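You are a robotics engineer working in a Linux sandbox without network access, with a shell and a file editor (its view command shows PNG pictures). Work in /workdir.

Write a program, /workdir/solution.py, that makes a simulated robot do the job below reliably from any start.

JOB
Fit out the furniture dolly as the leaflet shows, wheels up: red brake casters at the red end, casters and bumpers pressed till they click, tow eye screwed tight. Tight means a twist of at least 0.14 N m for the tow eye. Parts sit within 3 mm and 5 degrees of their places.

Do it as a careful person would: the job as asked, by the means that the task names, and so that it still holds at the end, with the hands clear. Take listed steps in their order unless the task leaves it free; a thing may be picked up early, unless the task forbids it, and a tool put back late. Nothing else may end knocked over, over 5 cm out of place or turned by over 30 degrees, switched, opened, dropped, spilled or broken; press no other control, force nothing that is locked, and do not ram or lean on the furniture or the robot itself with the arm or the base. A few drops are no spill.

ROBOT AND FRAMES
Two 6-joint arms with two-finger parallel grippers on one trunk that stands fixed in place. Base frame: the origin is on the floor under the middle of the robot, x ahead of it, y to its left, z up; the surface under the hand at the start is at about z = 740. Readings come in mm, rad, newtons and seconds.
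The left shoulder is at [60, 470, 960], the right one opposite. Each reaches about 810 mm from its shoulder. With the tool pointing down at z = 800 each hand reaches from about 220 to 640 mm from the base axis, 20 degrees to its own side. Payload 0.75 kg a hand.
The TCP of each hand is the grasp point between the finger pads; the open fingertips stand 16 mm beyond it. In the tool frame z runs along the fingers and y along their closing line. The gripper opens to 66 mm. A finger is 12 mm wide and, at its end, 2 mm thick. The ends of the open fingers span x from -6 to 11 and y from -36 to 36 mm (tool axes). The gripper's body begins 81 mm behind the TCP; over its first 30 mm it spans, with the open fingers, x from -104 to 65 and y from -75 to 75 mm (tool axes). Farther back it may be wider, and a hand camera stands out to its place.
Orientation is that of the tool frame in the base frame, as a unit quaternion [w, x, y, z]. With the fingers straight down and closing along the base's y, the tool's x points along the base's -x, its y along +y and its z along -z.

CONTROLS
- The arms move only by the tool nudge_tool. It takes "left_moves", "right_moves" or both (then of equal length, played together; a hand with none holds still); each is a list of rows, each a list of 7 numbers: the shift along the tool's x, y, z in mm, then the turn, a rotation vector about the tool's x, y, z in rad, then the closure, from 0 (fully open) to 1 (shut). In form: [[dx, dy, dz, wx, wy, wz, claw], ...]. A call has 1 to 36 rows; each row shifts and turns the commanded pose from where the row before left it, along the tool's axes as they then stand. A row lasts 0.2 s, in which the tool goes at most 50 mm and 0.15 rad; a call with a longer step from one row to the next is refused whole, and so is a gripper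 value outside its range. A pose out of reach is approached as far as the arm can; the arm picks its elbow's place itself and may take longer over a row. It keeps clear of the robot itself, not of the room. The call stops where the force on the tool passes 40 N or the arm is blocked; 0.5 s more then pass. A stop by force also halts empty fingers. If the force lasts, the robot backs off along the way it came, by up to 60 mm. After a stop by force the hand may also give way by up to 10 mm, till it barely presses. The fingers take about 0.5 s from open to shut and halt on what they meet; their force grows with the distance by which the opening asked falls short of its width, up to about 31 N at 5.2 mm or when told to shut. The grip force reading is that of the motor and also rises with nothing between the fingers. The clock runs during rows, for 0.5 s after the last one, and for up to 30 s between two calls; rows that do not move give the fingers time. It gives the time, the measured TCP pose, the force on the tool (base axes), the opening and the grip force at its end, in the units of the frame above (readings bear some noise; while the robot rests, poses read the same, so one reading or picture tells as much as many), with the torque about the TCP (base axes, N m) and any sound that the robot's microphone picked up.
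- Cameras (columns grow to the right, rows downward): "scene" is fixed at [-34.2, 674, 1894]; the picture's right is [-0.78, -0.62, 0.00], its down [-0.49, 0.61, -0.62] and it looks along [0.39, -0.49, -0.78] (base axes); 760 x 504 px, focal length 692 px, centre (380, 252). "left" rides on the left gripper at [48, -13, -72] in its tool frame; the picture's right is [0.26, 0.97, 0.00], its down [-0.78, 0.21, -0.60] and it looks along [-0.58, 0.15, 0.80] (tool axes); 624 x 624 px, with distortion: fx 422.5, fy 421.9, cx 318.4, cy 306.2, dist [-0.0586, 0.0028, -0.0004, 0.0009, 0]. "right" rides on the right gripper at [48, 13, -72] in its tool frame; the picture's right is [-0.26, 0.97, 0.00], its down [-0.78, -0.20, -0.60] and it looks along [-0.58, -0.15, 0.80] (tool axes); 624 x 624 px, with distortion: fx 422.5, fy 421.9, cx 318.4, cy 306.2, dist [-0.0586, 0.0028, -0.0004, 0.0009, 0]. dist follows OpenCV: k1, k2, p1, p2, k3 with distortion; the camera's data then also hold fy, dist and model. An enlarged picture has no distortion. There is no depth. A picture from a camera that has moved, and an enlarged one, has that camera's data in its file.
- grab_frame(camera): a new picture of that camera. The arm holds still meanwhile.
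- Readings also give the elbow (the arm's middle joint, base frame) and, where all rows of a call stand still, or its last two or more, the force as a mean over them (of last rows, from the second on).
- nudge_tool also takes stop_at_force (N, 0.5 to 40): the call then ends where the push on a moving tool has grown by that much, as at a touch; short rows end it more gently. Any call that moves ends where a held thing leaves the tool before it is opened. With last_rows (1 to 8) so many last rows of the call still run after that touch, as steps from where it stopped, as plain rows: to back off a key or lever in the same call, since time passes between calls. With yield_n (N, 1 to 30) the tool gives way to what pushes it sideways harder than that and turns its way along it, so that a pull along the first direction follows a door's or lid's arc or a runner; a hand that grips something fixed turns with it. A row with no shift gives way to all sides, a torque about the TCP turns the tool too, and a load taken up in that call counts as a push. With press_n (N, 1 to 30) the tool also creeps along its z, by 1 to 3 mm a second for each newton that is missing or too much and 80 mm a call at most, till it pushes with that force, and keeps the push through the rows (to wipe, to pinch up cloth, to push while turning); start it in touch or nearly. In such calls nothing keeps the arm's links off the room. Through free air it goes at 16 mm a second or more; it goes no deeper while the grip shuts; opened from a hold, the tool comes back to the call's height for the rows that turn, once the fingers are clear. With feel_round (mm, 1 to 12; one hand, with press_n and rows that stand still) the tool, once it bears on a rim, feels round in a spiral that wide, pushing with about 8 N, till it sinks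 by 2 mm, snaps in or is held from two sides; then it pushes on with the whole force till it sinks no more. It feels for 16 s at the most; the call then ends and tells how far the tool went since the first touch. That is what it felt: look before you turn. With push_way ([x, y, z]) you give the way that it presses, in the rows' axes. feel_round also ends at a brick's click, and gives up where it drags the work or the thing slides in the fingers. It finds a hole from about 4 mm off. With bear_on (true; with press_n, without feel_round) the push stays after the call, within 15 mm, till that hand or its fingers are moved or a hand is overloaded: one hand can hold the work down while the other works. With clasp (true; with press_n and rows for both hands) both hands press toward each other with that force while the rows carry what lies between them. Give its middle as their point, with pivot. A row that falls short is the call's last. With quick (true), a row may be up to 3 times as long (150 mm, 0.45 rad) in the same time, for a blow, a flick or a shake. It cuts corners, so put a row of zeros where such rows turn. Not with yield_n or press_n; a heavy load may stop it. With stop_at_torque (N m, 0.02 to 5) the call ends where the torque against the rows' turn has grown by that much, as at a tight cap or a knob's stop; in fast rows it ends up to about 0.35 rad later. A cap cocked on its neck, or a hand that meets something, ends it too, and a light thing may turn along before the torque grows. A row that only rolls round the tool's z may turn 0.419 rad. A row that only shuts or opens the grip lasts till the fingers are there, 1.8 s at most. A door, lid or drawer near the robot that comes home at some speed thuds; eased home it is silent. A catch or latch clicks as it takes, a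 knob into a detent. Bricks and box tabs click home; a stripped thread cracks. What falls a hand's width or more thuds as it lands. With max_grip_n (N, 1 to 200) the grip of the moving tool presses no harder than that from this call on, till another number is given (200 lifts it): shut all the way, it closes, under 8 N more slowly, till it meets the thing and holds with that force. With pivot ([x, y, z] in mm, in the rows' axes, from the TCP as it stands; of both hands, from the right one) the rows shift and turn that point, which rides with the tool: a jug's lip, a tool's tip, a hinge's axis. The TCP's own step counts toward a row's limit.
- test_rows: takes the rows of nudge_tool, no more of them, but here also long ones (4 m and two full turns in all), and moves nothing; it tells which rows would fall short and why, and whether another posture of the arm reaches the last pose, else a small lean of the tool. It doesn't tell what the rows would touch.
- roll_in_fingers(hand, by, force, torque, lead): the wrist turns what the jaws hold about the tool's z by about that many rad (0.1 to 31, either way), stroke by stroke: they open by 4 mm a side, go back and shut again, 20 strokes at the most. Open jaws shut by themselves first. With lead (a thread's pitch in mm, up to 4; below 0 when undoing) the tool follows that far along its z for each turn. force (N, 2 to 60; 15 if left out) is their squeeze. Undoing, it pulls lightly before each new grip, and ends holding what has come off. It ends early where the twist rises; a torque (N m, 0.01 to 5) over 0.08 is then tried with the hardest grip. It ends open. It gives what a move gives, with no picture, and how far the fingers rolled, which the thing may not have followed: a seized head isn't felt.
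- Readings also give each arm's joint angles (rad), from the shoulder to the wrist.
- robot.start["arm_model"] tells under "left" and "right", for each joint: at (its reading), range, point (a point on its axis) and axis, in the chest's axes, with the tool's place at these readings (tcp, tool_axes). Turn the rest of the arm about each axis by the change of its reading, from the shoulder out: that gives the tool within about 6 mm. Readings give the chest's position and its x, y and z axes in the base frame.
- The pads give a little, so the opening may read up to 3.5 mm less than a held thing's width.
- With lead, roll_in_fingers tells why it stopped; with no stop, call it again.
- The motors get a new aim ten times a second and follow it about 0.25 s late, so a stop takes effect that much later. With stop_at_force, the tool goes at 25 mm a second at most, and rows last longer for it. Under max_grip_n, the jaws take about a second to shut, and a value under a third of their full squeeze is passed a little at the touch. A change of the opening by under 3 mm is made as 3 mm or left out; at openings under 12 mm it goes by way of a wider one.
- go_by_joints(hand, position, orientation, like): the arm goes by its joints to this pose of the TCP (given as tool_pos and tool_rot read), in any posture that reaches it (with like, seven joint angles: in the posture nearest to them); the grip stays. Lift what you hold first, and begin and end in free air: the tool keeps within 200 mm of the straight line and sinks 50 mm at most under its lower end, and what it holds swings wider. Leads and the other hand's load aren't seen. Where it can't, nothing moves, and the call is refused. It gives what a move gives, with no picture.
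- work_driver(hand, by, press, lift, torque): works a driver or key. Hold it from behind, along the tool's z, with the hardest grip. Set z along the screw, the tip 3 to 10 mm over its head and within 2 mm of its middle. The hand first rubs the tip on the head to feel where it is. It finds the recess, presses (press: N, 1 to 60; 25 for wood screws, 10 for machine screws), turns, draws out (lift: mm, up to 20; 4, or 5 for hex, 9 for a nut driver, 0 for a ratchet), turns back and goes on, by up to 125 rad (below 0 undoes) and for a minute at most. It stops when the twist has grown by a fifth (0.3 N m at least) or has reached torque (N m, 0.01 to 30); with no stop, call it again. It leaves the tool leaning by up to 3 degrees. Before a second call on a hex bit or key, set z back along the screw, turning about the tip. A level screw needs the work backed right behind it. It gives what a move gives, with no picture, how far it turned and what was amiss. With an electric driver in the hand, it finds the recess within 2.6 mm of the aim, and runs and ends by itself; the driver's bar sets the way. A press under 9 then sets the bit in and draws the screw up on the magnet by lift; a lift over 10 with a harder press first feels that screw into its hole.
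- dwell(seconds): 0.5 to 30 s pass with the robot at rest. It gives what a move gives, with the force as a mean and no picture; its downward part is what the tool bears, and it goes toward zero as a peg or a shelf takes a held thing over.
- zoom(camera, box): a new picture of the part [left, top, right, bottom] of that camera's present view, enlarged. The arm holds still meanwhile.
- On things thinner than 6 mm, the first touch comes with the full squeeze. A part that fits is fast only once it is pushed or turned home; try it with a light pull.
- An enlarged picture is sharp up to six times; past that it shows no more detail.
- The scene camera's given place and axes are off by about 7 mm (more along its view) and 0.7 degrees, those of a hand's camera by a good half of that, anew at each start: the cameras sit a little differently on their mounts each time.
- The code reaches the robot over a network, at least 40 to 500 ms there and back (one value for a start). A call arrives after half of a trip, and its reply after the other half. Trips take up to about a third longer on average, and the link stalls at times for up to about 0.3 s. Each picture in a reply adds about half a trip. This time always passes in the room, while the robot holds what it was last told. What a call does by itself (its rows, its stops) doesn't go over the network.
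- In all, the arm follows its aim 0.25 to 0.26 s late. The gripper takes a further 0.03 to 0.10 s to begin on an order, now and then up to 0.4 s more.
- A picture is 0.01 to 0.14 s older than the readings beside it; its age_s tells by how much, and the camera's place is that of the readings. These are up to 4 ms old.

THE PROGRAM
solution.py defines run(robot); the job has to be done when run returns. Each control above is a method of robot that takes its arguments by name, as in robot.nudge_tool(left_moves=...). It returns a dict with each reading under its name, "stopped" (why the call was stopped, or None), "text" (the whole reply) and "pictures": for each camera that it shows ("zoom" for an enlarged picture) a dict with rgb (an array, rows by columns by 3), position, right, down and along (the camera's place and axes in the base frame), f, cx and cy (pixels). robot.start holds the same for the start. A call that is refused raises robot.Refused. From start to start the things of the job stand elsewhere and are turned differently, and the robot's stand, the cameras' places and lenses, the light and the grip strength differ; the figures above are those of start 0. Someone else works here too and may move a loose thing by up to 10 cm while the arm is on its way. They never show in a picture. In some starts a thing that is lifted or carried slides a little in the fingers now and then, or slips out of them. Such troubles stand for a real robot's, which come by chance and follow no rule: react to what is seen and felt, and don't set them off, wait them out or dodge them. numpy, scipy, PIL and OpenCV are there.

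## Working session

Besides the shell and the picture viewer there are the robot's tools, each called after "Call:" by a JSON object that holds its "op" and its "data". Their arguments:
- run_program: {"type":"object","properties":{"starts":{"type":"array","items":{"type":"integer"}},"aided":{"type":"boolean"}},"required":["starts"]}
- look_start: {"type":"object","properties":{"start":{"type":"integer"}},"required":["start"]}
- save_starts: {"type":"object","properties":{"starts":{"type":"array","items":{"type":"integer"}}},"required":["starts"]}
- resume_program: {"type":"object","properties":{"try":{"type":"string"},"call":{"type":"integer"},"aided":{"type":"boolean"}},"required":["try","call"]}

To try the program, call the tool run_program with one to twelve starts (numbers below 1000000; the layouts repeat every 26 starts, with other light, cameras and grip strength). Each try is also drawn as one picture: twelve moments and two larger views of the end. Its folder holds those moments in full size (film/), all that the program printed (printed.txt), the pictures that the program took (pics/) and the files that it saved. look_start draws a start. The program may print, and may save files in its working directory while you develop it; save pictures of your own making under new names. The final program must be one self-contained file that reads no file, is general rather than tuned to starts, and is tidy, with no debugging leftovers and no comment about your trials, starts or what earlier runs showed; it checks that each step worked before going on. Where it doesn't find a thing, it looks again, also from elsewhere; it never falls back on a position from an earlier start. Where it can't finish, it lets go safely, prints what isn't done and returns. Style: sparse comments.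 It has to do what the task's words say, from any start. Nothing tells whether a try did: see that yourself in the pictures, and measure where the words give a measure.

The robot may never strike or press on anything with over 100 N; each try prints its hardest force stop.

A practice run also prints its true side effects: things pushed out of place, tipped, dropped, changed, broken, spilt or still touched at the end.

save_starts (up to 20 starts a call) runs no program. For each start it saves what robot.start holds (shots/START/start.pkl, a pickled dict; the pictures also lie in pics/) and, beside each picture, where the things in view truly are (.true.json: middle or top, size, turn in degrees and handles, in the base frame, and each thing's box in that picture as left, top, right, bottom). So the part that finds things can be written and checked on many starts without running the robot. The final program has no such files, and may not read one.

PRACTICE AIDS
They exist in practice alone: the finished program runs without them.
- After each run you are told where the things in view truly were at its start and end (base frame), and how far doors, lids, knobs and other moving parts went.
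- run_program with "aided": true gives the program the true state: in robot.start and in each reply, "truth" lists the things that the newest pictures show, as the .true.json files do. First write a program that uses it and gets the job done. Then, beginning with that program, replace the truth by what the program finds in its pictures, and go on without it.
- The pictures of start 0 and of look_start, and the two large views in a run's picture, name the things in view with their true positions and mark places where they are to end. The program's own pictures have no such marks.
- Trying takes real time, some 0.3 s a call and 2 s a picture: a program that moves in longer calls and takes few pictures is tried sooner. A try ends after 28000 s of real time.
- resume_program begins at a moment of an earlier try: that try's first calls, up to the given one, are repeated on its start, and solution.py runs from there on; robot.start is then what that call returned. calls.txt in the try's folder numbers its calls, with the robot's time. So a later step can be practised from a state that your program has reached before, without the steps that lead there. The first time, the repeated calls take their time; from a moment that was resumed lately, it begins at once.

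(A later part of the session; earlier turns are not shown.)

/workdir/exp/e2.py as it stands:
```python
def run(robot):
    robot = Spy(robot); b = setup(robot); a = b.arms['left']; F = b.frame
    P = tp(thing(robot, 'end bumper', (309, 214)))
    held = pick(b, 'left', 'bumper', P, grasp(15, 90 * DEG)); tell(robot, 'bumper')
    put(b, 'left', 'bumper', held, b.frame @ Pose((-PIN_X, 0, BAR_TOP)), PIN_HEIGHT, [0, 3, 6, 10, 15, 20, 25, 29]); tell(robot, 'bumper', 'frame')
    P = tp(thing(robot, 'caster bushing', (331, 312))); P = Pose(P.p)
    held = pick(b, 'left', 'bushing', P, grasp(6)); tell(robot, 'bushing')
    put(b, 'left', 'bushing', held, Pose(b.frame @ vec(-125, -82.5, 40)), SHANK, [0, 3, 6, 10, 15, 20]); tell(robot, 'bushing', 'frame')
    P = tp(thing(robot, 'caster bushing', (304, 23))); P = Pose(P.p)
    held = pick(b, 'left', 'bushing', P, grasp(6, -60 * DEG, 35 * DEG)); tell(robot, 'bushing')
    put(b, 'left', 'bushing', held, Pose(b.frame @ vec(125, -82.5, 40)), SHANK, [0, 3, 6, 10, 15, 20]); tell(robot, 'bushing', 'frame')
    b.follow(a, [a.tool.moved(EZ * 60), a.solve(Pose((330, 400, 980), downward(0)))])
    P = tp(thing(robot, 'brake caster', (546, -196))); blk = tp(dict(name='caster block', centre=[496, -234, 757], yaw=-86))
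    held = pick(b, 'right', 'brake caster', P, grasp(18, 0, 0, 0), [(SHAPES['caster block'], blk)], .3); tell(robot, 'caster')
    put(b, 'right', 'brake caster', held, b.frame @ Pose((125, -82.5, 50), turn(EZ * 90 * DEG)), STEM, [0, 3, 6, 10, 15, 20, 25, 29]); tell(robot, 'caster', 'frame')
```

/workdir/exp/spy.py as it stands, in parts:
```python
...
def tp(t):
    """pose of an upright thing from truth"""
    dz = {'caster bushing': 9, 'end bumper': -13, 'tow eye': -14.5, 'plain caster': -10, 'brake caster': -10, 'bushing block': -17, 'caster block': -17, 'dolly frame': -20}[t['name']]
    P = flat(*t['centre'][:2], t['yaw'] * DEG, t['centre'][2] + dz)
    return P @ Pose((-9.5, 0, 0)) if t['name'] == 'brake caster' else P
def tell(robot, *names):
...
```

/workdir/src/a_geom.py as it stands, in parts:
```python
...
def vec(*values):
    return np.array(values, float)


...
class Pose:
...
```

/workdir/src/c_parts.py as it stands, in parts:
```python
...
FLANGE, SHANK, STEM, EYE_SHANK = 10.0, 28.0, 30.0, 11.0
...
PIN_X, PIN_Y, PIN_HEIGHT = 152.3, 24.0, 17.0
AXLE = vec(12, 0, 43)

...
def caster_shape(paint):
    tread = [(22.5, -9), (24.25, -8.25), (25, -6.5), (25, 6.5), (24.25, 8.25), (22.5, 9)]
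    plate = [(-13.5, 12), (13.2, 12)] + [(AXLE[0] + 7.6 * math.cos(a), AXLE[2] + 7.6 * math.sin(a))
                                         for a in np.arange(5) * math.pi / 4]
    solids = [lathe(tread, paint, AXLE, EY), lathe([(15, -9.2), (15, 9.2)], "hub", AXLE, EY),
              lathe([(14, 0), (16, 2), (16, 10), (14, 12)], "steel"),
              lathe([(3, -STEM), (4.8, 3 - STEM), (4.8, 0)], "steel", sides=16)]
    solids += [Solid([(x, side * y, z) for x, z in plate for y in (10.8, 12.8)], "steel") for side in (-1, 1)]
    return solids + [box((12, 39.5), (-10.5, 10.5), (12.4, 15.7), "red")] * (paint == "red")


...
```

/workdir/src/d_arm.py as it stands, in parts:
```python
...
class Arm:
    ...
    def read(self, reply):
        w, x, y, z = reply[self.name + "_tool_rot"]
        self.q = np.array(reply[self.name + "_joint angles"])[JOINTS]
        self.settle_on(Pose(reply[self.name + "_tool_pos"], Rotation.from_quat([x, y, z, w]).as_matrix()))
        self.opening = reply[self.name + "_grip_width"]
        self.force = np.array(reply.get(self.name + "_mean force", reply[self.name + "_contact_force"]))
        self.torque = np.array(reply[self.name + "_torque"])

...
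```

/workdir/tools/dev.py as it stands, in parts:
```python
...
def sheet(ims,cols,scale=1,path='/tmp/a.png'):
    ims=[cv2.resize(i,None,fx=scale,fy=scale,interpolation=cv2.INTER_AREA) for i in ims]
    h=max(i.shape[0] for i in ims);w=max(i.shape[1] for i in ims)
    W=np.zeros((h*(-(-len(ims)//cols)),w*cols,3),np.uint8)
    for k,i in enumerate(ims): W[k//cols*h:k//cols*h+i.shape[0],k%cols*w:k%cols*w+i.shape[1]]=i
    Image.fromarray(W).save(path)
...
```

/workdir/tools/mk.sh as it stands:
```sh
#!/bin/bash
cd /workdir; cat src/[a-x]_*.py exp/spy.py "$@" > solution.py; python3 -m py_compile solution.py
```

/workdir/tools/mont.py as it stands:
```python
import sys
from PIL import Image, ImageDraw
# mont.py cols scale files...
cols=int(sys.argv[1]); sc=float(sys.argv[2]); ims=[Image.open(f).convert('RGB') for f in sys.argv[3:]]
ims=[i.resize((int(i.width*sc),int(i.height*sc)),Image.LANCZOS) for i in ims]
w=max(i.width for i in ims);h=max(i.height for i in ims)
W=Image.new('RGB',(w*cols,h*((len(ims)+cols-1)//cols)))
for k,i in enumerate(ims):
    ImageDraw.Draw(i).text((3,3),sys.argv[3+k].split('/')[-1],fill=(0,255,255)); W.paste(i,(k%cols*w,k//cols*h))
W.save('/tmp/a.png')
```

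View /tmp/a.png

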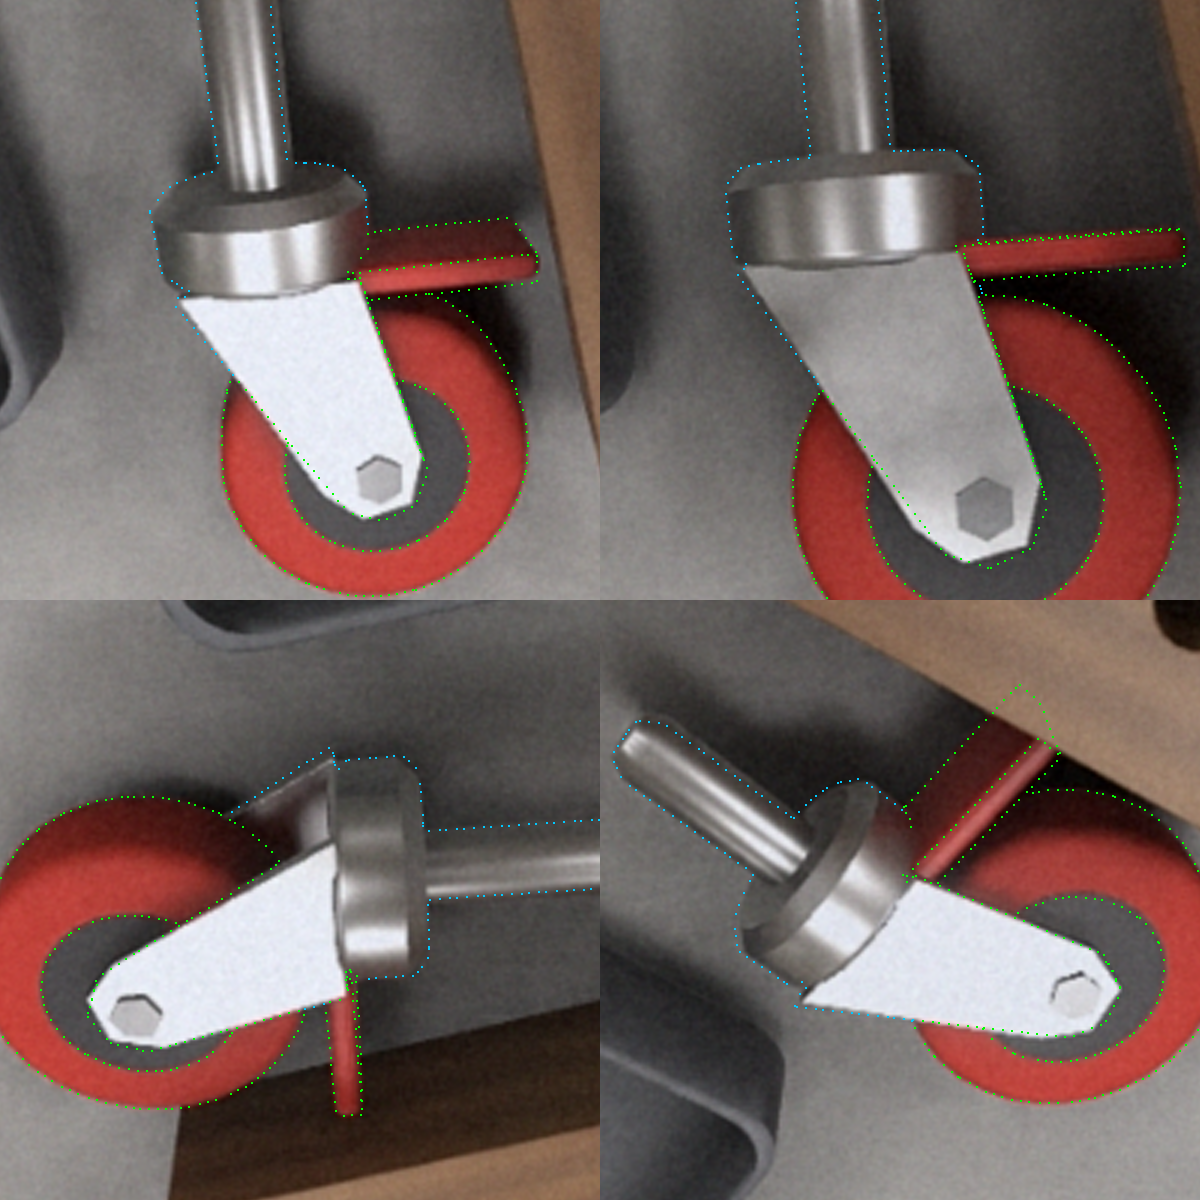

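```bash
cd /workdir; python3 - <<'E'
s=open('src/c_parts.py').read()
s=s.replace('vec(12, 0, 43)','vec(14, 0, 43)').replace('[(-13.5, 12), (13.2, 12)]','[(-13.8, 12), (13.6, 12)]').replace('7.6 * math','7.7 * math')
s=s.replace('[(3, -STEM), (4.8, 3 - STEM), (4.8, 0)]','[(3.2, -STEM), (5, 6 - STEM), (5, 0)]').replace('(12, 39.5), (-10.5, 10.5), (12.4, 15.7)','(12, 40), (-10.5, 10.5), (11.7, 15.5)')
open('src/c_parts.py','w').write(s)
s=open('exp/spy.py').read()
s=s.replace("return P @ Pose((-9.5, 0, 0)) if t['name'] == 'brake caster' else P","return P @ Pose(({'brake caster': -12, 'plain caster': -2.5}.get(t['name'], 0), 0, 0))")
open('exp/spy.py','w').write(s)
E
sed -i 's/\[496, -234, 757\]/[496, -234, 757]/' exp/e2.py; tools/mk.sh exp/e2.py
```

```text
(no output)
```

Call:
{"op": "run_program", "data": {"starts": [12], "aided": true}}

```text
start 12: the program ran to its end; ended at 251 s after 148 calls; force stops 0; side effects: none; picture: runs/006_start12/film.png
truly, at the start (base frame, mm): dolly frame middle [458.0, 9.0, 760.0], turned -89.0 degrees; caster bushing middle [617.0, 281.0, 759.0], turned 86.0 degrees; caster bushing middle [304.0, 23.0, 759.0], turned 29.0 degrees; caster bushing middle [621.0, 172.0, 759.0], turned 42.0 degrees; caster bushing middle [331.0, 312.0, 759.0], turned 151.0 degrees; plain caster middle [456.0, -202.0, 784.0], turned 4.0 degrees; plain caster middle [371.0, -307.0, 756.0], turned 25.0 degrees; brake caster middle [546.0, -196.0, 784.0], turned 4.0 degrees; brake caster middle [531.0, -322.0, 754.0], turned 82.0 degrees; end bumper middle [309.0, 214.0, 753.0], turned -92.0 degrees; end bumper middle [301.0, -229.0, 753.0], turned -11.0 degrees; tow eye middle [526.0, 272.0, 789.0], turned -80.0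 degrees; caster wheel middle [468.0, -201.0, 817.0], turned to 0.0 degrees (shut 0.0, open 360.0); caster wheel middle [368.0, -272.0, 753.0], turned to 7.0 degrees (shut 0.0, open 360.0); bushing block middle [472.0, 263.0, 757.0], turned -80.0 degrees; caster wheel middle [548.0, -196.0, 817.0], turned to 0.0 degrees (shut 0.0, open 360.0)
truly, at the end (base frame, mm): dolly frame middle [459.0, 9.0, 760.0], turned -89.0 degrees; caster bushing middle [617.0, 281.0, 759.0], turned 86.0 degrees; caster bushing middle [377.0, -117.0, 772.0], turned 30.0 degrees; caster bushing middle [621.0, 172.0, 759.0], turned 42.0 degrees; plain caster middle [455.0, -202.0, 784.0], turned 4.0 degrees; plain caster middle [371.0, -307.0, 756.0], turned 25.0 degrees; brake caster middle [389.0, -117.0, 801.0], turned 1.0 degrees; brake caster middle [531.0, -322.0, 754.0], turned 82.0 degrees; end bumper middle [457.0, 161.0, 775.0], turned -89.0 degrees; end bumper middle [301.0, -229.0, 753.0], turned -11.0 degrees; tow eye middle [526.0, 272.0, 789.0], turned -80.0 degrees; caster wheel middle [391.0, -117.0, 834.0], turned to -0.1 degrees (shut 0.0, open 360.0); caster wheel middle [466.0, -201.0, 817.0], turned to 0.0 degrees (shut 0.0, open 360.0); caster wheel middle [368.0, -272.0, 753.0], turned to 7.0 degrees (shut 0.0, open 360.0); caster block middle [495.0, -234.0, 757.0], turned -86.0 degrees; caster wheel middle [564.0, -325.0, 754.0], turned to -0.0 degrees (shut 0.0, open 360.0)
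truly, parts that move: caster wheel turns from 0 (shut) to 360 (open) degrees: 0 at the start, 0 to 0 on the way, 0 at the end; caster wheel turns from 0 (shut) to 360 (open) degrees: 7 at the start, 7 to 7 on the way, 7 at the end; caster wheel turns from 0 (shut) to 360 (open) degrees: 0 at the start, 0 to 0 on the way, 0 at the end; caster wheel turns from 0 (shut) to 360 (open) degrees: 7 at the start, 7 to 7 on the way, 7 at the end; caster wheel turns from 0 (shut) to 360 (open) degrees: -0 at the start, -0 to -0 on the way, -0 at the end; caster wheel turns from 0 (shut) to 360 (open) degrees: -0.1 at the start, -0.1 to -0.1 on the way, -0.1 at the end; caster wheel turns from 0 (shut) to 360 (open) degrees: -0.1 at the start, -0.1 to -0.1 on the way, -0.1 at the end; caster wheel turns from 0 (shut) to 360 (open) degrees: 0 at the start, 0 to 0 on the way, 0 at the end

  frame 0.90 524 su 4.7 tool err [0.8 0.9 0.7] [-0.1  0.1  0.2]
trim 1 [-0.7 -0.1 31.6] [ 0.2 -0.  -0.1]
held brake caster 0.73 139 [-0.  0.  0.] [-0.  -0.1 -0. ] opening 25.3
  frame 0.91 539 su 1.6 tool err [-0.1  0.2  0.3] [-0.   0.1  0.2]
  seen [-1.   0.2 31.6] [0.1 0.1 0. ]
   creep f 0 [-1.3  0.3 27.5] [-0.1  0.1 -0.1] F [-1.8 -2.6  1.7] 25.3 
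   creep f 0 [ 0.6 -0.  23.8] [ 0.1 -0.  -0.3] F [-3.3 -3.4  1.1] 25.3 
   creep f 0 [ 0.8  0.3 20.3] [ 0.2 -0.2 -0.6] F [1.1 0.8 2.7] 25.3 
   creep f 0 [ 0.4 -0.6 15.5] [-0.   0.1 -0.5] F [-3.1 -3.8  1.4] 25.3 
   creep f 0 [-0.   0.7 10.9] [-0.1 -0.  -0.2] F [-0.2 -1.4  2.4] 25.3 
   creep f 0 [0.7 0.7 8. ] [-0. -0.  0.] F [0.7 1.4 2.3] 25.3 
   creep f 0 [1.1 0.6 5.8] [ 0.2 -0.2  0.2] F [0.5 1.5 2.5] 25.3 
   creep f 0 [ 0.8 -0.2  2.3] [ 0.2 -0.2 -0.1] F [0.6 0.5 2.3] 25.3 
   creep f 0 [0.1 0.1 1.4] [ 0.1 -0.1 -0.3] F [-5.  -6.6  4. ] 25.3 
   creep f 0 [1.  0.3 1.1] [-0.  -0.4 -0.3] F [-2.  -3.4  6.1] 25.3 
   creep f 3 [1.4 0.3 0.6] [ 0.2 -0.3 -0.1] F [-2.9 -3.3 13.2] 25.3 
   creep f 6 [ 1.1 -0.1  0.7] [ 0.1 -0.3 -0.1] F [ 0.1  0.4 12.5] 25.3 
   creep f 10 [ 0.6 -0.6  0.6] [-0.  -0.1 -0.1] F [-0.8 -0.6 13.8] 25.3 
   creep f 15 [ 0.4 -0.6  0.1] [-0.1 -0.1 -0. ] F [-0.8 -2.1 18.3] 25.3 
   creep f 20 [ 0.8 -0.2 -0.5] [-0.  -0.2 -0. ] F [ 2.2  0.6 27.7] 25.3 heard: snap
   creep f 20 [ 0.8 -0.2 -0.5] [-0.  -0.2 -0. ] F [-1.7 -3.3 26.7] 25.3 
   creep f 25 [ 0.8 -0.2 -0.7] [-0.  -0.2 -0. ] F [ 4.3  3.7 32.6] 25.3 
   creep f 29 [ 0.8 -0.2 -0.8] [-0.  -0.2 -0. ] F [-2.7 -3.4 32.9] 25.3 
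held brake caster 0.77 140 [-0.3  0.1 -0.3] [-0.1 -0.9 -0.3] opening 25.3
  frame 0.92 526 su 3.8 tool err [-0.5  0.1  1. ] [-0.1  0.1 -0. ]
  seen [ 0.6 -0.2  0.3] [ 0.1 -1.1  0.3]
open 
see brake caster 0.70 172 [-0.2 -0.1  0.5] [ 0.2  0.8 -0.8]
   TRUTH [('dolly frame', [459.0, 9.0, 760.0], -89.0, 0), ('caster bushing', [617.0, 281.0, 759.0], 86.0, 0), ('caster bushing', [377.0, -117.0, 772.0], 30.0, 0), ('caster bushing', [621.0, 172.0, 759.0], 42.0, 0), ('caster bushing', [367.0, 135.0, 790.0], 136.0, 67), ('plain caster', [455.0, -202.0, 784.0], 4.0, 0), ('plain caster', [371.0, -307.0, 756.0], 25.0, 93), ('brake caster', [389.0, -117.0, 801.0], 1.0, 0), ('brake caster', [531.0, -322.0, 754.0], 82.0, 91), ('caster wheel', [391.0, -117.0, 834.0], None, None), ('caster wheel', [466.0, -201.0, 817.0], None, None), ('caster wheel', [368.0, -272.0, 753.0], None, None), ('caster block', [495.0, -234.0, 757.0], -86.0, 0)]
```

```bash
cd /workdir; sed -n '15,150p' runs/006_start12/printed.txt | sed 's/TRUTH.*//' | cut -c1-170 | grep -v '^ *$' | head -120; ls runs/006_start12/*.jpg | wc -l; python3 tools/mont.py 5 0.45 runs/006_start12/v*.jpg
```

```text
 right frame fit 0.96 746 surprise 3.5 tool err [ 0.7 -0.6 -1. ] [-0.1, -0.02, -0.0]
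right [ 0.4  0.5 -0.5 -2.5  1.5 -1.6] [ 0.4  3.  -0.5  3.2 -4.5  2.9] [ 0.  -0.1 -0.1]
see bumper 0.95 360 [-0.5 -0.7 -2.3] [-0.1  0.1 -0.3]
trim 1 [-0.  -0.6 -0.1] [ 0.6  0.5 -0.3]
grip 31.7 31.9 
held bumper 0.71 348 [ 0.8  0.7 -0.3] [-0.1 -0.3  0.1] opening 31.7
held bumper 0.75 369 [ 0.1 -0.4  0. ] [-0.   0.2  0. ] opening 31.7
  frame 0.97 103 su 2.2 tool err [0.4 1.3 0.1] [-0.3  0.2  0. ]
trim 1 [-0.4 -0.2 20.1] [0.4 0.5 0.2]
held bumper 0.79 397 [-0.  -0.1 -0. ] [ 0.1  0.1 -0. ] opening 33.1
  frame 0.96 120 su 1.5 tool err [0.8 0.2 0.3] [-0.3  0.1 -0. ]
  seen [ 0.7 -0.  20.4] [0.  0.8 0.2]
   creep f 0 [-1.1 -0.1 14.5] [ 0.   0.1 -0.1] F [11.7 -8.5 -3.9] 33.1 
   creep f 0 [-0.1 -1.  10.7] [-0.4 -0.3 -0.1] F [ 1.6 -2.2  3.1] 33.1 
   creep f 0 [-0.6 -0.1  6.4] [-0.1  0.  -0.1] F [-10.    7.5   1.3] 33.1 
   creep f 0 [ 1.4 -1.5  2.6] [-0.3 -0.1 -0.2] F [-5.5  4.1  5.2] 33.1 
   creep f 0 [ 1.5 -1.   0.5] [-0.3 -0.4  0.4] F [ 4.7 -4.1  9.6] 33.1 
   creep f 0 [ 1.4 -1.1  0.5] [-0.3 -0.4  0.1] F [-0.9  0.3 10.4] 33.1 
   creep f 3 [ 1.2 -0.9  0.4] [-0.3 -0.2 -0.1] F [ 1.3 -1.4 11.8] 33.1 
   creep f 6 [ 0.9 -0.8  0.2] [-0.4 -0.  -0. ] F [ 3.5 -3.1 15.4] 33.1 
   creep f 10 [ 0.8 -0.7  0.3] [-0.4 -0.  -0. ] F [ 1.5 -1.  18.7] 33.1 
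   creep f 15 [ 0.8 -1.1 -0.7] [-0.5 -0.1  0.1] F [10.5 -7.2 22.7] 33.1 heard: snap
   creep f 15 [ 0.7 -1.1 -0.6] [-0.5 -0.1  0.1] F [ 2.9 -1.3 22.3] 33.1 
   creep f 20 [ 0.8 -1.1 -0.7] [-0.5 -0.2  0.1] F [ 8.2 -5.6 26.3] 33.1 
   creep f 25 [ 0.9 -1.2 -0.7] [-0.5 -0.2  0.1] F [-0.8  1.3 27.6] 33.1 
   creep f 29 [ 0.9 -1.3 -0.8] [-0.4 -0.2  0.1] F [-0.9  2.  32.5] 33.1 
held bumper 0.74 374 [ 0.1 -0.2 -0.2] [ 0.2  0.4 -0. ] opening 33.1
  frame 0.94 139 su 6.6 tool err [-0.8  0.8  0.6] [-0.1  0.1  0.3]
  seen [ 0.2 -0.5  0.1] [-0.6  0.2  0.5]
open 
see bumper 0.75 320 [ 1.1 -0.7 -0.3] [-0.   0.1  0.2]
see bushing 0.81 104 [-2.  -0.1  0.6] [ 0.1 -0.2  0.7]
trim 3 [ 0.9  0.3 -0.9] [0.  0.3 0. ]
grip 26.4 32.2 
held bushing 0.47 56 [0.8 0.2 0.1] [ 0.1  2.1 -0. ] opening 26.4
held bushing 0.61 72 [-0.6  0.2  0.6] [ 0.2 -1.4  0.1] opening 26.3
  frame 0.90 404 su 6.2 tool err [-0.4 -0.9 -0.8] [ 0.4 -0.1  0.3]
trim 4 [ 0.5 -0.8 29.5] [-0.1  0.7 -0.1]
held bushing 0.59 70 [ 0.1  0.1 -0.1] [-0.  0. -0.] opening 26.3
  frame 0.89 404 su 4.3 tool err [-0.3 -0.6 -0.7] [ 0.3 -0.   0.2]
  seen [ 0.5 -1.2 29.1] [0.3 0.7 0.2]
   creep f 0 [ 2.  -0.3 27.6] [-0.2 -0.3  0.1] F [ 8.4 -8.9 -1. ] 26.3 
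   creep f 0 [ 1.9 -0.4 27.5] [-0.2 -0.5  0.2] F [-1.1  1.7  8.9] 26.3 
   creep f 3 [ 1.5 -0.5 27.3] [-0.2 -0.4  0.2] F [ 2.8 -2.7 14.1] 26.3 
   creep f 6 [-1.2 -0.1 26.2] [0.  0.3 0.2] F [-0.7 -0.1 14.8] 26.2 
   creep f 6 [-1.6 -0.1 25.9] [ 0.   0.3 -0.2] F [-5.3  4.2 16.8] 26.1 
   creep f 10 [-1.6 -0.2 25.7] [0.1 0.2 0.3] F [-3.1 -0.4 23. ] 26.1 
   creep f 15 [-2.4 -0.1 25. ] [-0.1  0.3  0.3] F [-6.5  2.2 26.2] 25.9 
   creep f 15 [-2.3 -0.3 24.9] [-0.1  0.3  0.2] F [-13.8  10.4  25. ] 25.9 
   creep f 20 [-2.3 -0.6 24.7] [-0.1  0.3 -0. ] F [-11.    7.5  30.2] 25.9 
held bushing 0.57 70 [-0.1  0.1 -1.4] [-0.1 -5.6 -0. ] opening 25.9
  frame 0.87 378 su 4.0 tool err [-0.3 -0.5 -0.2] [ 0.5 -0.1  0.2]
  seen [-2.3 -1.1 26. ] [ 0.6 -5.4  0.1]
open 
see bushing 0.17 18 [-1.6 -2.4 -0.4] [ 0.  -0.   0.6]
see bushing 0.95 108 [-2.9 -0.4  1.4] [-0.5 -0.1  0.1]
trim 2 [ 0.4 -0.7 -0.5] [0.6 0.3 0.5]
grip 26.8 31.9 
held bushing 0.94 106 [0.6 0.2 0.7] [ 0.3 -0.5 -0.5] opening 26.8
held bushing 0.95 106 [ 0.3 -0.1 -0.6] [ 0.   0.2 -0.1] opening 26.8
  frame 0.87 505 su 11.8 tool err [ 1.9  1.  -0.8] [0.3 0.  0. ]
trim 4 [ 0.3  1.  29.9] [0.6 0.3 0.1]
held bushing 0.93 103 [ 0.1  0.2 -0.1] [-0.  -0.1  0.1] opening 26.8
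  frame 0.87 509 su 6.2 tool err [ 0.7  0.9 -0.3] [ 0.3  0.1 -0. ]
  seen [ 1.2  2.  29.6] [0.9 0.1 0.1]
   creep f 0 [-1.   0.4 25.5] [-0.   0.3 -0.4] F [ 1.9 -4.8  2.5] 26.8 
   creep f 0 [-1.3  0.7 19.3] [0.1 0.2 0.2] F [-2.4  5.8  3. ] 26.8 
   creep f 0 [-0.6 -0.5 16.1] [-0.   0.2  0. ] F [-7.  12.1  4. ] 26.8 
   creep f 0 [-0.6  0.4 12.1] [-0.2  0.2  0. ] F [ 0.8 -3.6  4. ] 26.8 
   creep f 0 [-0.7  0.1  8.9] [-0.1  0.3  0. ] F [-6.9 11.   3.7] 26.8 
   creep f 0 [-0.6 -0.2  5.1] [ 0.1  0.3 -0.1] F [-8.4 14.3  3.8] 26.8 
   creep f 0 [-0.5 -0.2  2.3] [-0.1  0.2  0.5] F [ 0.5 -2.6  6.6] 26.8 
   creep f 0 [-0.7 -0.8  2.1] [-0.6  0.3  0.3] F [ 0.2 -2.6 12.5] 26.8 
   creep f 3 [-0.8 -0.1  2.3] [ 0.   0.2 -0.2] F [-7.2 12.5  6.9] 26.8 
   creep f 6 [-0.8 -0.2  2.2] [-0.1  0.5  0.3] F [-5.5 10.1 12.3] 26.8 
   creep f 10 [-0.8 -0.5  2.1] [-0.4  0.4  0.5] F [  5.  -11.3  18.2] 26.8 
   creep f 15 [-0.9 -0.5  2. ] [-0.5  0.5  0.7] F [-0.1 -1.4 20.5] 26.8 
   creep f 20 [-1.1 -0.2  2.1] [-0.4  0.7  0.9] F [ 1.2 -2.9 23.4] 26.8 
held bushing 0.81 92 [-0.1  0.1  0.1] [ 0.1 -0.1 -0.1] opening 26.8
  frame 0.80 335 su 8.1 tool err [ 0.6  1.1 -0.2] [ 0.3 -0.1  0.1]
  seen [-0.4  0.8  2.2] [-0.1  0.7  1. ]
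open 
see bushing 0.94 124 [0.  0.  1.1] [-0.5 -0.2  0.4]
see brake caster 0.76 176 [-0.8 -2.4 -2.7] [0.1 0.1 0.1]
trim 1 [-0.3  0.9  0.2] [-0.3  0.7  0.2]
grip 25.3 31.9 
held brake caster 0.81 150 [ 0.6 -0.1  0.6] [-0.1 -1.1  0. ] opening 25.3
held brake caster 0.74 140 [-0.  -0.1 -0. ] [ 0.1 -0.1  0.1] opening 25.3
  frame 0.90 524 su 4.7 tool err [0.8 0.9 0.7] [-0.1  0.1  0.2]
trim 1 [-0.7 -0.1 31.6] [ 0.2 -0.  -0.1]
held brake caster 0.73 139 [-0.  0.  0.] [-0.  -0.1 -0. ] opening 25.3
  frame 0.91 539 su 1.6 tool err [-0.1  0.2  0.3] [-0.   0.1  0.2]
  seen [-1.   0.2 31.6] [0.1 0.1 0. ]
   creep f 0 [-1.3  0.3 27.5] [-0.1  0.1 -0.1] F [-1.8 -2.6  1.7] 25.3 
   creep f 0 [ 0.6 -0.  23.8] [ 0.1 -0.  -0.3] F [-3.3 -3.4  1.1] 25.3 
   creep f 0 [ 0.8  0.3 20.3] [ 0.2 -0.2 -0.6] F [1.1 0.8 2.7] 25.3 
   creep f 0 [ 0.4 -0.6 15.5] [-0.   0.1 -0.5] F [-3.1 -3.8  1.4] 25.3 
   creep f 0 [-0.   0.7 10.9] [-0.1 -0.  -0.2] F [-0.2 -1.4  2.4] 25.3 
   creep f 0 [0.7 0.7 8. ] [-0. -0.  0.] F [0.7 1.4 2.3] 25.3 
   creep f 0 [1.1 0.6 5.8] [ 0.2 -0.2  0.2] F [0.5 1.5 2.5] 25.3 
   creep f 0 [ 0.8 -0.2  2.3] [ 0.2 -0.2 -0.1] F [0.6 0.5 2.3] 25.3 
   creep f 0 [0.1 0.1 1.4] [ 0.1 -0.1 -0.3] F [-5.  -6.6  4. ] 25.3 
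   creep f 0 [1.  0.3 1.1] [-0.  -0.4 -0.3] F [-2.  -3.4  6.1] 25.3 
   creep f 3 [1.4 0.3 0.6] [ 0.2 -0.3 -0.1] F [-2.9 -3.3 13.2] 25.3 
   creep f 6 [ 1.1 -0.1  0.7] [ 0.1 -0.3 -0.1] F [ 0.1  0.4 12.5] 25.3 
   creep f 10 [ 0.6 -0.6  0.6] [-0.  -0.1 -0.1] F [-0.8 -0.6 13.8] 25.3 
   creep f 15 [ 0.4 -0.6  0.1] [-0.1 -0.1 -0. ] F [-0.8 -2.1 18.3] 25.3 
   creep f 20 [ 0.8 -0.2 -0.5] [-0.  -0.2 -0. ] F [ 2.2  0.6 27.7] 25.3 heard: snap
   creep f 20 [ 0.8 -0.2 -0.5] [-0.  -0.2 -0. ] F [-1.7 -3.3 26.7] 25.3 
   creep f 25 [ 0.8 -0.2 -0.7] [-0.  -0.2 -0. ] F [ 4.3  3.7 32.6] 25.3 
   creep f 29 [ 0.8 -0.2 -0.8] [-0.  -0.2 -0. ] F [-2.7 -3.4 32.9] 25.3 
held brake caster 0.77 140 [-0.3  0.1 -0.3] [-0.1 -0.9 -0.3] opening 25.3
  frame 0.92 526 su 3.8 tool err [-0.5  0.1  1. ] [-0.1  0.1 -0. ]
  seen [ 0.6 -0.2  0.3] [ 0.1 -1.1  0.3]
open 
see brake caster 0.70 172 [-0.2 -0.1  0.5] [ 0.2  0.8 -0.8]
24
```

View /tmp/a.png

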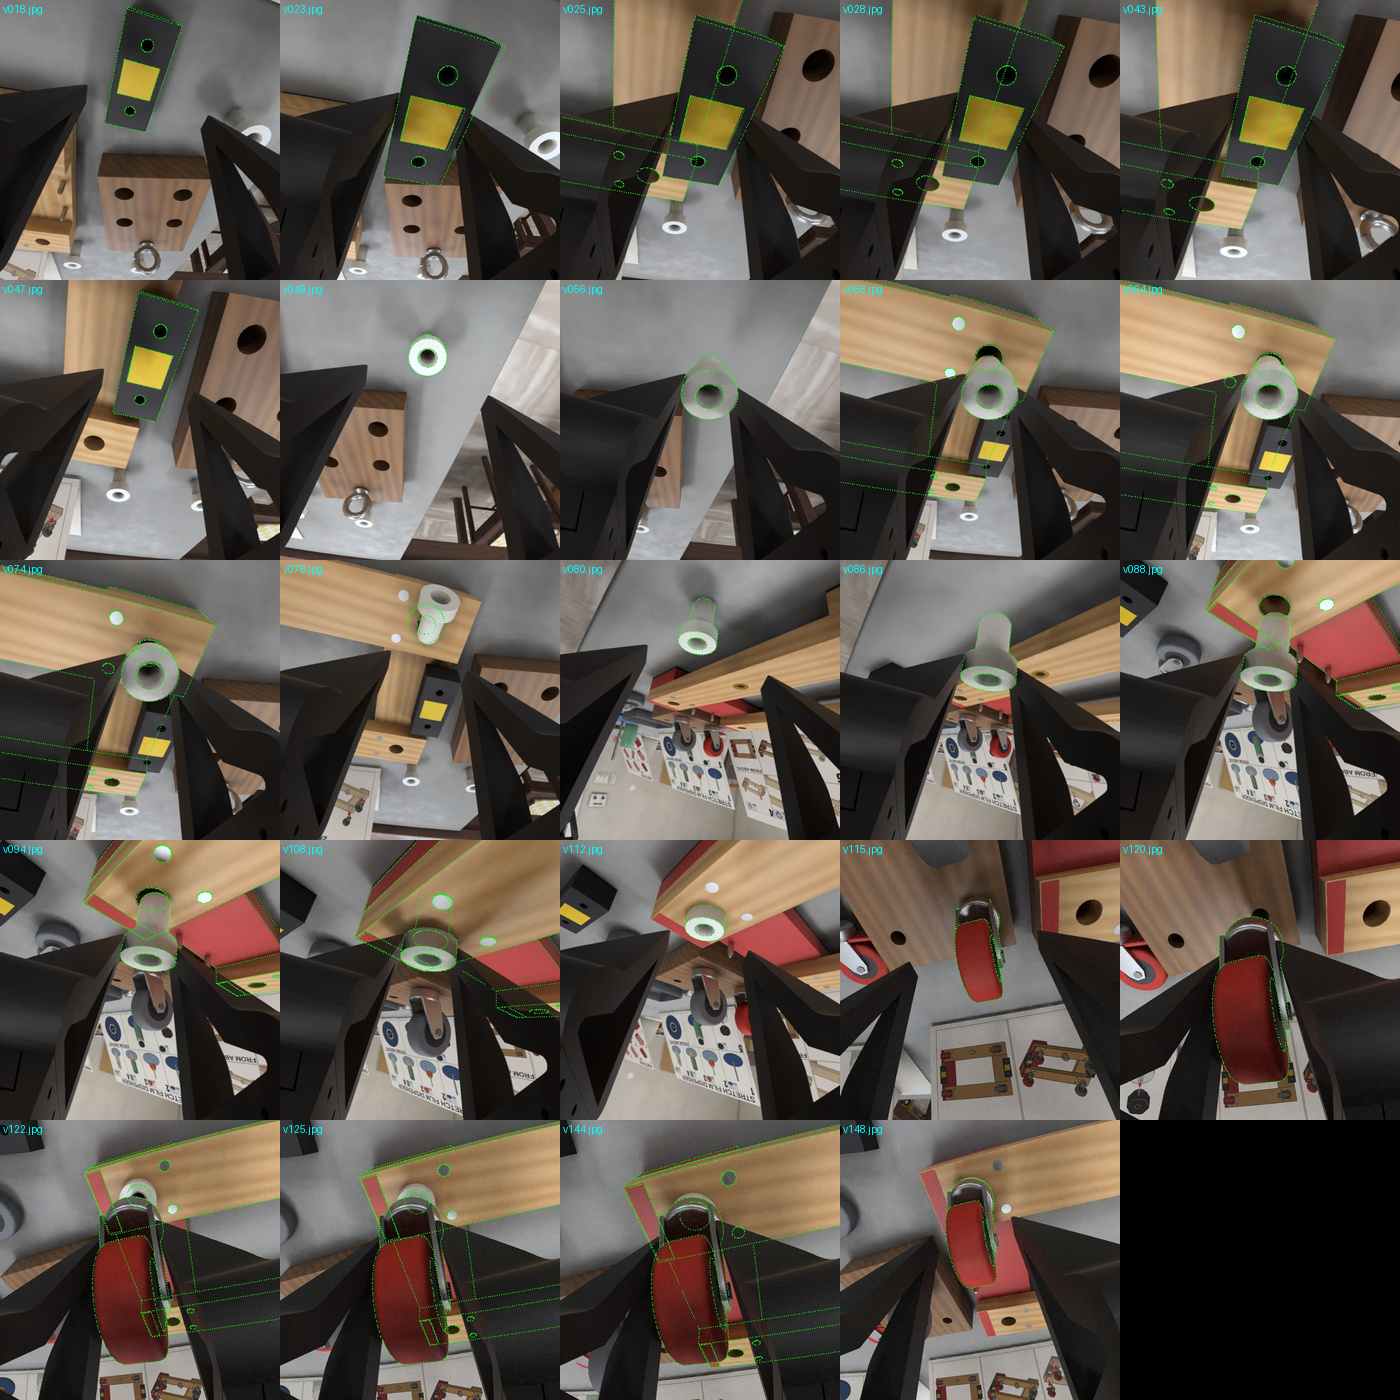

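```bash
cd /workdir; grep TRUTH runs/006_start12/printed.txt | cut -c1-420; python3 - <<'E'
exec(open('/workdir/tools/dev.py').read())
ims=[]
for n,(x,y) in (('112',(330,180)),('086',(340,200)),('080',(320,140)),('078',(340,80)),('108',(330,240)),('094',(330,200))):
    im=np.array(Image.open(f'runs/006_start12/pics/{n}_left.png').convert('RGB'));im=np.pad(im,((110,110),(110,110),(0,0)));ims.append(cv2.resize(im[y:y+220,x:x+220],None,fx=2.1,fy=2.1,interpolation=cv2.INTER_CUBIC))
sheet(ims,3)
E
```

```text
   TRUTH [('end bumper', [310.0, 214.0, 800.0], -93.0, 1), ('end bumper', [301.0, -229.0, 753.0], -11.0, 0)]
   TRUTH [('dolly frame', [458.0, 9.0, 760.0], -90.0, 0), ('end bumper', [457.0, 161.0, 775.0], -89.0, 0), ('end bumper', [301.0, -229.0, 753.0], -11.0, 0)]
   TRUTH [('caster bushing', [617.0, 281.0, 759.0], 86.0, 0), ('caster bushing', [304.0, 23.0, 759.0], 29.0, 0), ('caster bushing', [621.0, 172.0, 759.0], 42.0, 0), ('caster bushing', [330.0, 312.0, 807.0], 151.0, 1), ('bushing block', [472.0, 263.0, 757.0], -80.0, 0)]
   TRUTH [('dolly frame', [458.0, 9.0, 760.0], -90.0, 0), ('caster bushing', [617.0, 281.0, 759.0], 86.0, 0), ('caster bushing', [304.0, 23.0, 759.0], 29.0, 0), ('caster bushing', [621.0, 172.0, 759.0], 42.0, 0), ('caster bushing', [367.0, 134.0, 790.0], 127.0, 66), ('bushing block', [472.0, 263.0, 757.0], -80.0, 0)]
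   TRUTH [('caster bushing', [617.0, 281.0, 759.0], 86.0, 0), ('caster bushing', [302.0, 26.0, 804.0], 28.0, 0), ('caster bushing', [621.0, 172.0, 759.0], 42.0, 0), ('caster bushing', [367.0, 134.0, 790.0], 127.0, 66), ('bushing block', [472.0, 263.0, 757.0], -80.0, 0)]
   TRUTH [('dolly frame', [458.0, 8.0, 760.0], -90.0, 0), ('caster bushing', [617.0, 281.0, 759.0], 86.0, 0), ('caster bushing', [377.0, -117.0, 772.0], 28.0, 0), ('caster bushing', [621.0, 172.0, 759.0], 42.0, 0), ('caster bushing', [367.0, 135.0, 790.0], 137.0, 67)]
   TRUTH [('caster bushing', [617.0, 281.0, 759.0], 86.0, 0), ('caster bushing', [377.0, -117.0, 772.0], 28.0, 0), ('caster bushing', [621.0, 172.0, 759.0], 42.0, 0), ('caster bushing', [367.0, 135.0, 790.0], 137.0, 67), ('plain caster', [455.0, -202.0, 784.0], 4.0, 0), ('plain caster', [371.0, -307.0, 756.0], 25.0, 93), ('brake caster', [545.0, -199.0, 823.0], 3.0, 0), ('brake caster', [531.0, -322.0, 754.0], 82.0, 
   TRUTH [('dolly frame', [459.0, 9.0, 760.0], -89.0, 0), ('caster bushing', [617.0, 281.0, 759.0], 86.0, 0), ('caster bushing', [377.0, -117.0, 772.0], 30.0, 0), ('caster bushing', [621.0, 172.0, 759.0], 42.0, 0), ('caster bushing', [367.0, 135.0, 790.0], 136.0, 67), ('plain caster', [455.0, -202.0, 784.0], 4.0, 0), ('plain caster', [371.0, -307.0, 756.0], 25.0, 93), ('brake caster', [389.0, -117.0, 801.0], 1.0, 0),Traceback (most recent call last):
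  File "<stdin>", line 4, in <module>
    fp = builtins.open(filename, "rb")
FileNotFoundError: [Errno 2] No such file or directory: 'runs/006_start12/pics/112_left.png'
```

View /tmp/a.png

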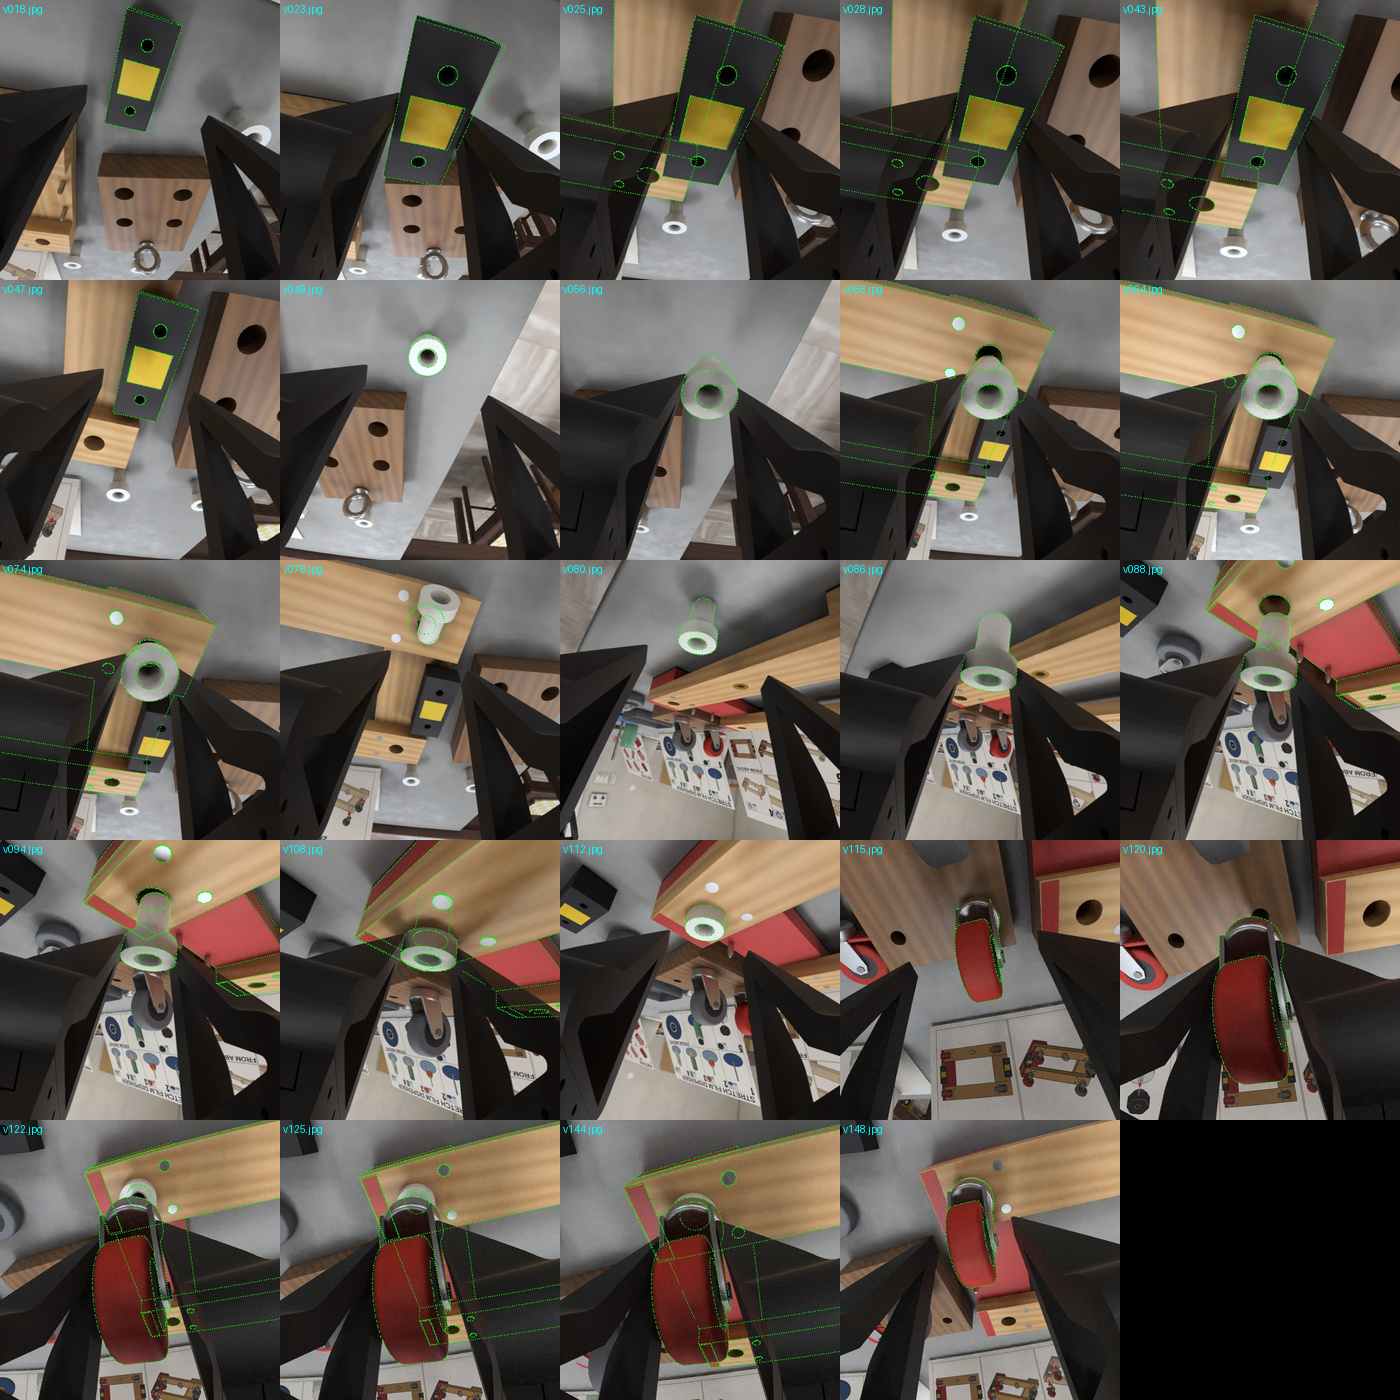

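```bash
cd /workdir; ls runs/006_start12/pics | tr '\n' ' '; ls runs/006_start12 | tr '\n' ' '
```

```text
000_left.json 000_left.png 000_right.json 000_right.png 000_scene.json 000_scene.png 005_left.json 005_left.png 008_left.json 008_left.png 011_left.json 011_left.png 015_right.json 015_right.png 018_right.json 018_right.png 021_right.json 021_right.png 025_left.json 025_left.png 031_left.json 031_left.png 034_left.json 034_left.png 037_left.json 037_left.png 056_left.json 056_left.png 061_left.json 061_left.png 064_left.json 064_left.png 072_left.json 072_left.png 075_left.json 075_left.png 082_left.json 082_left.png 094_left.json 094_left.png 098_left.json 098_left.png 101_left.json 101_left.png 108_left.json 108_left.png 111_left.json 111_left.png 117_left.json 117_left.png 134_left.json 134_left.png 138_left.json 138_left.png 142_right.json 142_right.png 148_right.json 148_right.png 150_right.json 150_right.png 153_right.json 153_right.png 175_right.json 175_right.png 179_right.json 179_right.png calls.txt film film.png log.pkl pics printed.txt solution.py v018.jpg v023.jpg v025.jpg v028.jpg v043.jpg v047.jpg v049.jpg v056.jpg v058.jpg v064.jpg v074.jpg v078.jpg v080.jpg v086.jpg v088.jpg v094.jpg v108.jpg v112.jpg v115.jpg v120.jpg v122.jpg v125.jpg v144.jpg v148.jpg 
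```

```bash
cd /workdir; python3 - <<'E'
exec(open('/workdir/tools/dev.py').read())
ims=[]
for n,(x,y) in (('138',(330,180)),('108',(340,200)),('101',(320,140)),('098',(340,80)),('134',(330,240)),('117',(330,200))):
    im=np.array(Image.open(f'runs/006_start12/pics/{n}_left.png').convert('RGB'));im=np.pad(im,((110,110),(110,110),(0,0)));ims.append(cv2.resize(im[y:y+220,x:x+220],None,fx=2.1,fy=2.1,interpolation=cv2.INTER_CUBIC))
sheet(ims,3)
E
```

```text
(no output)
```

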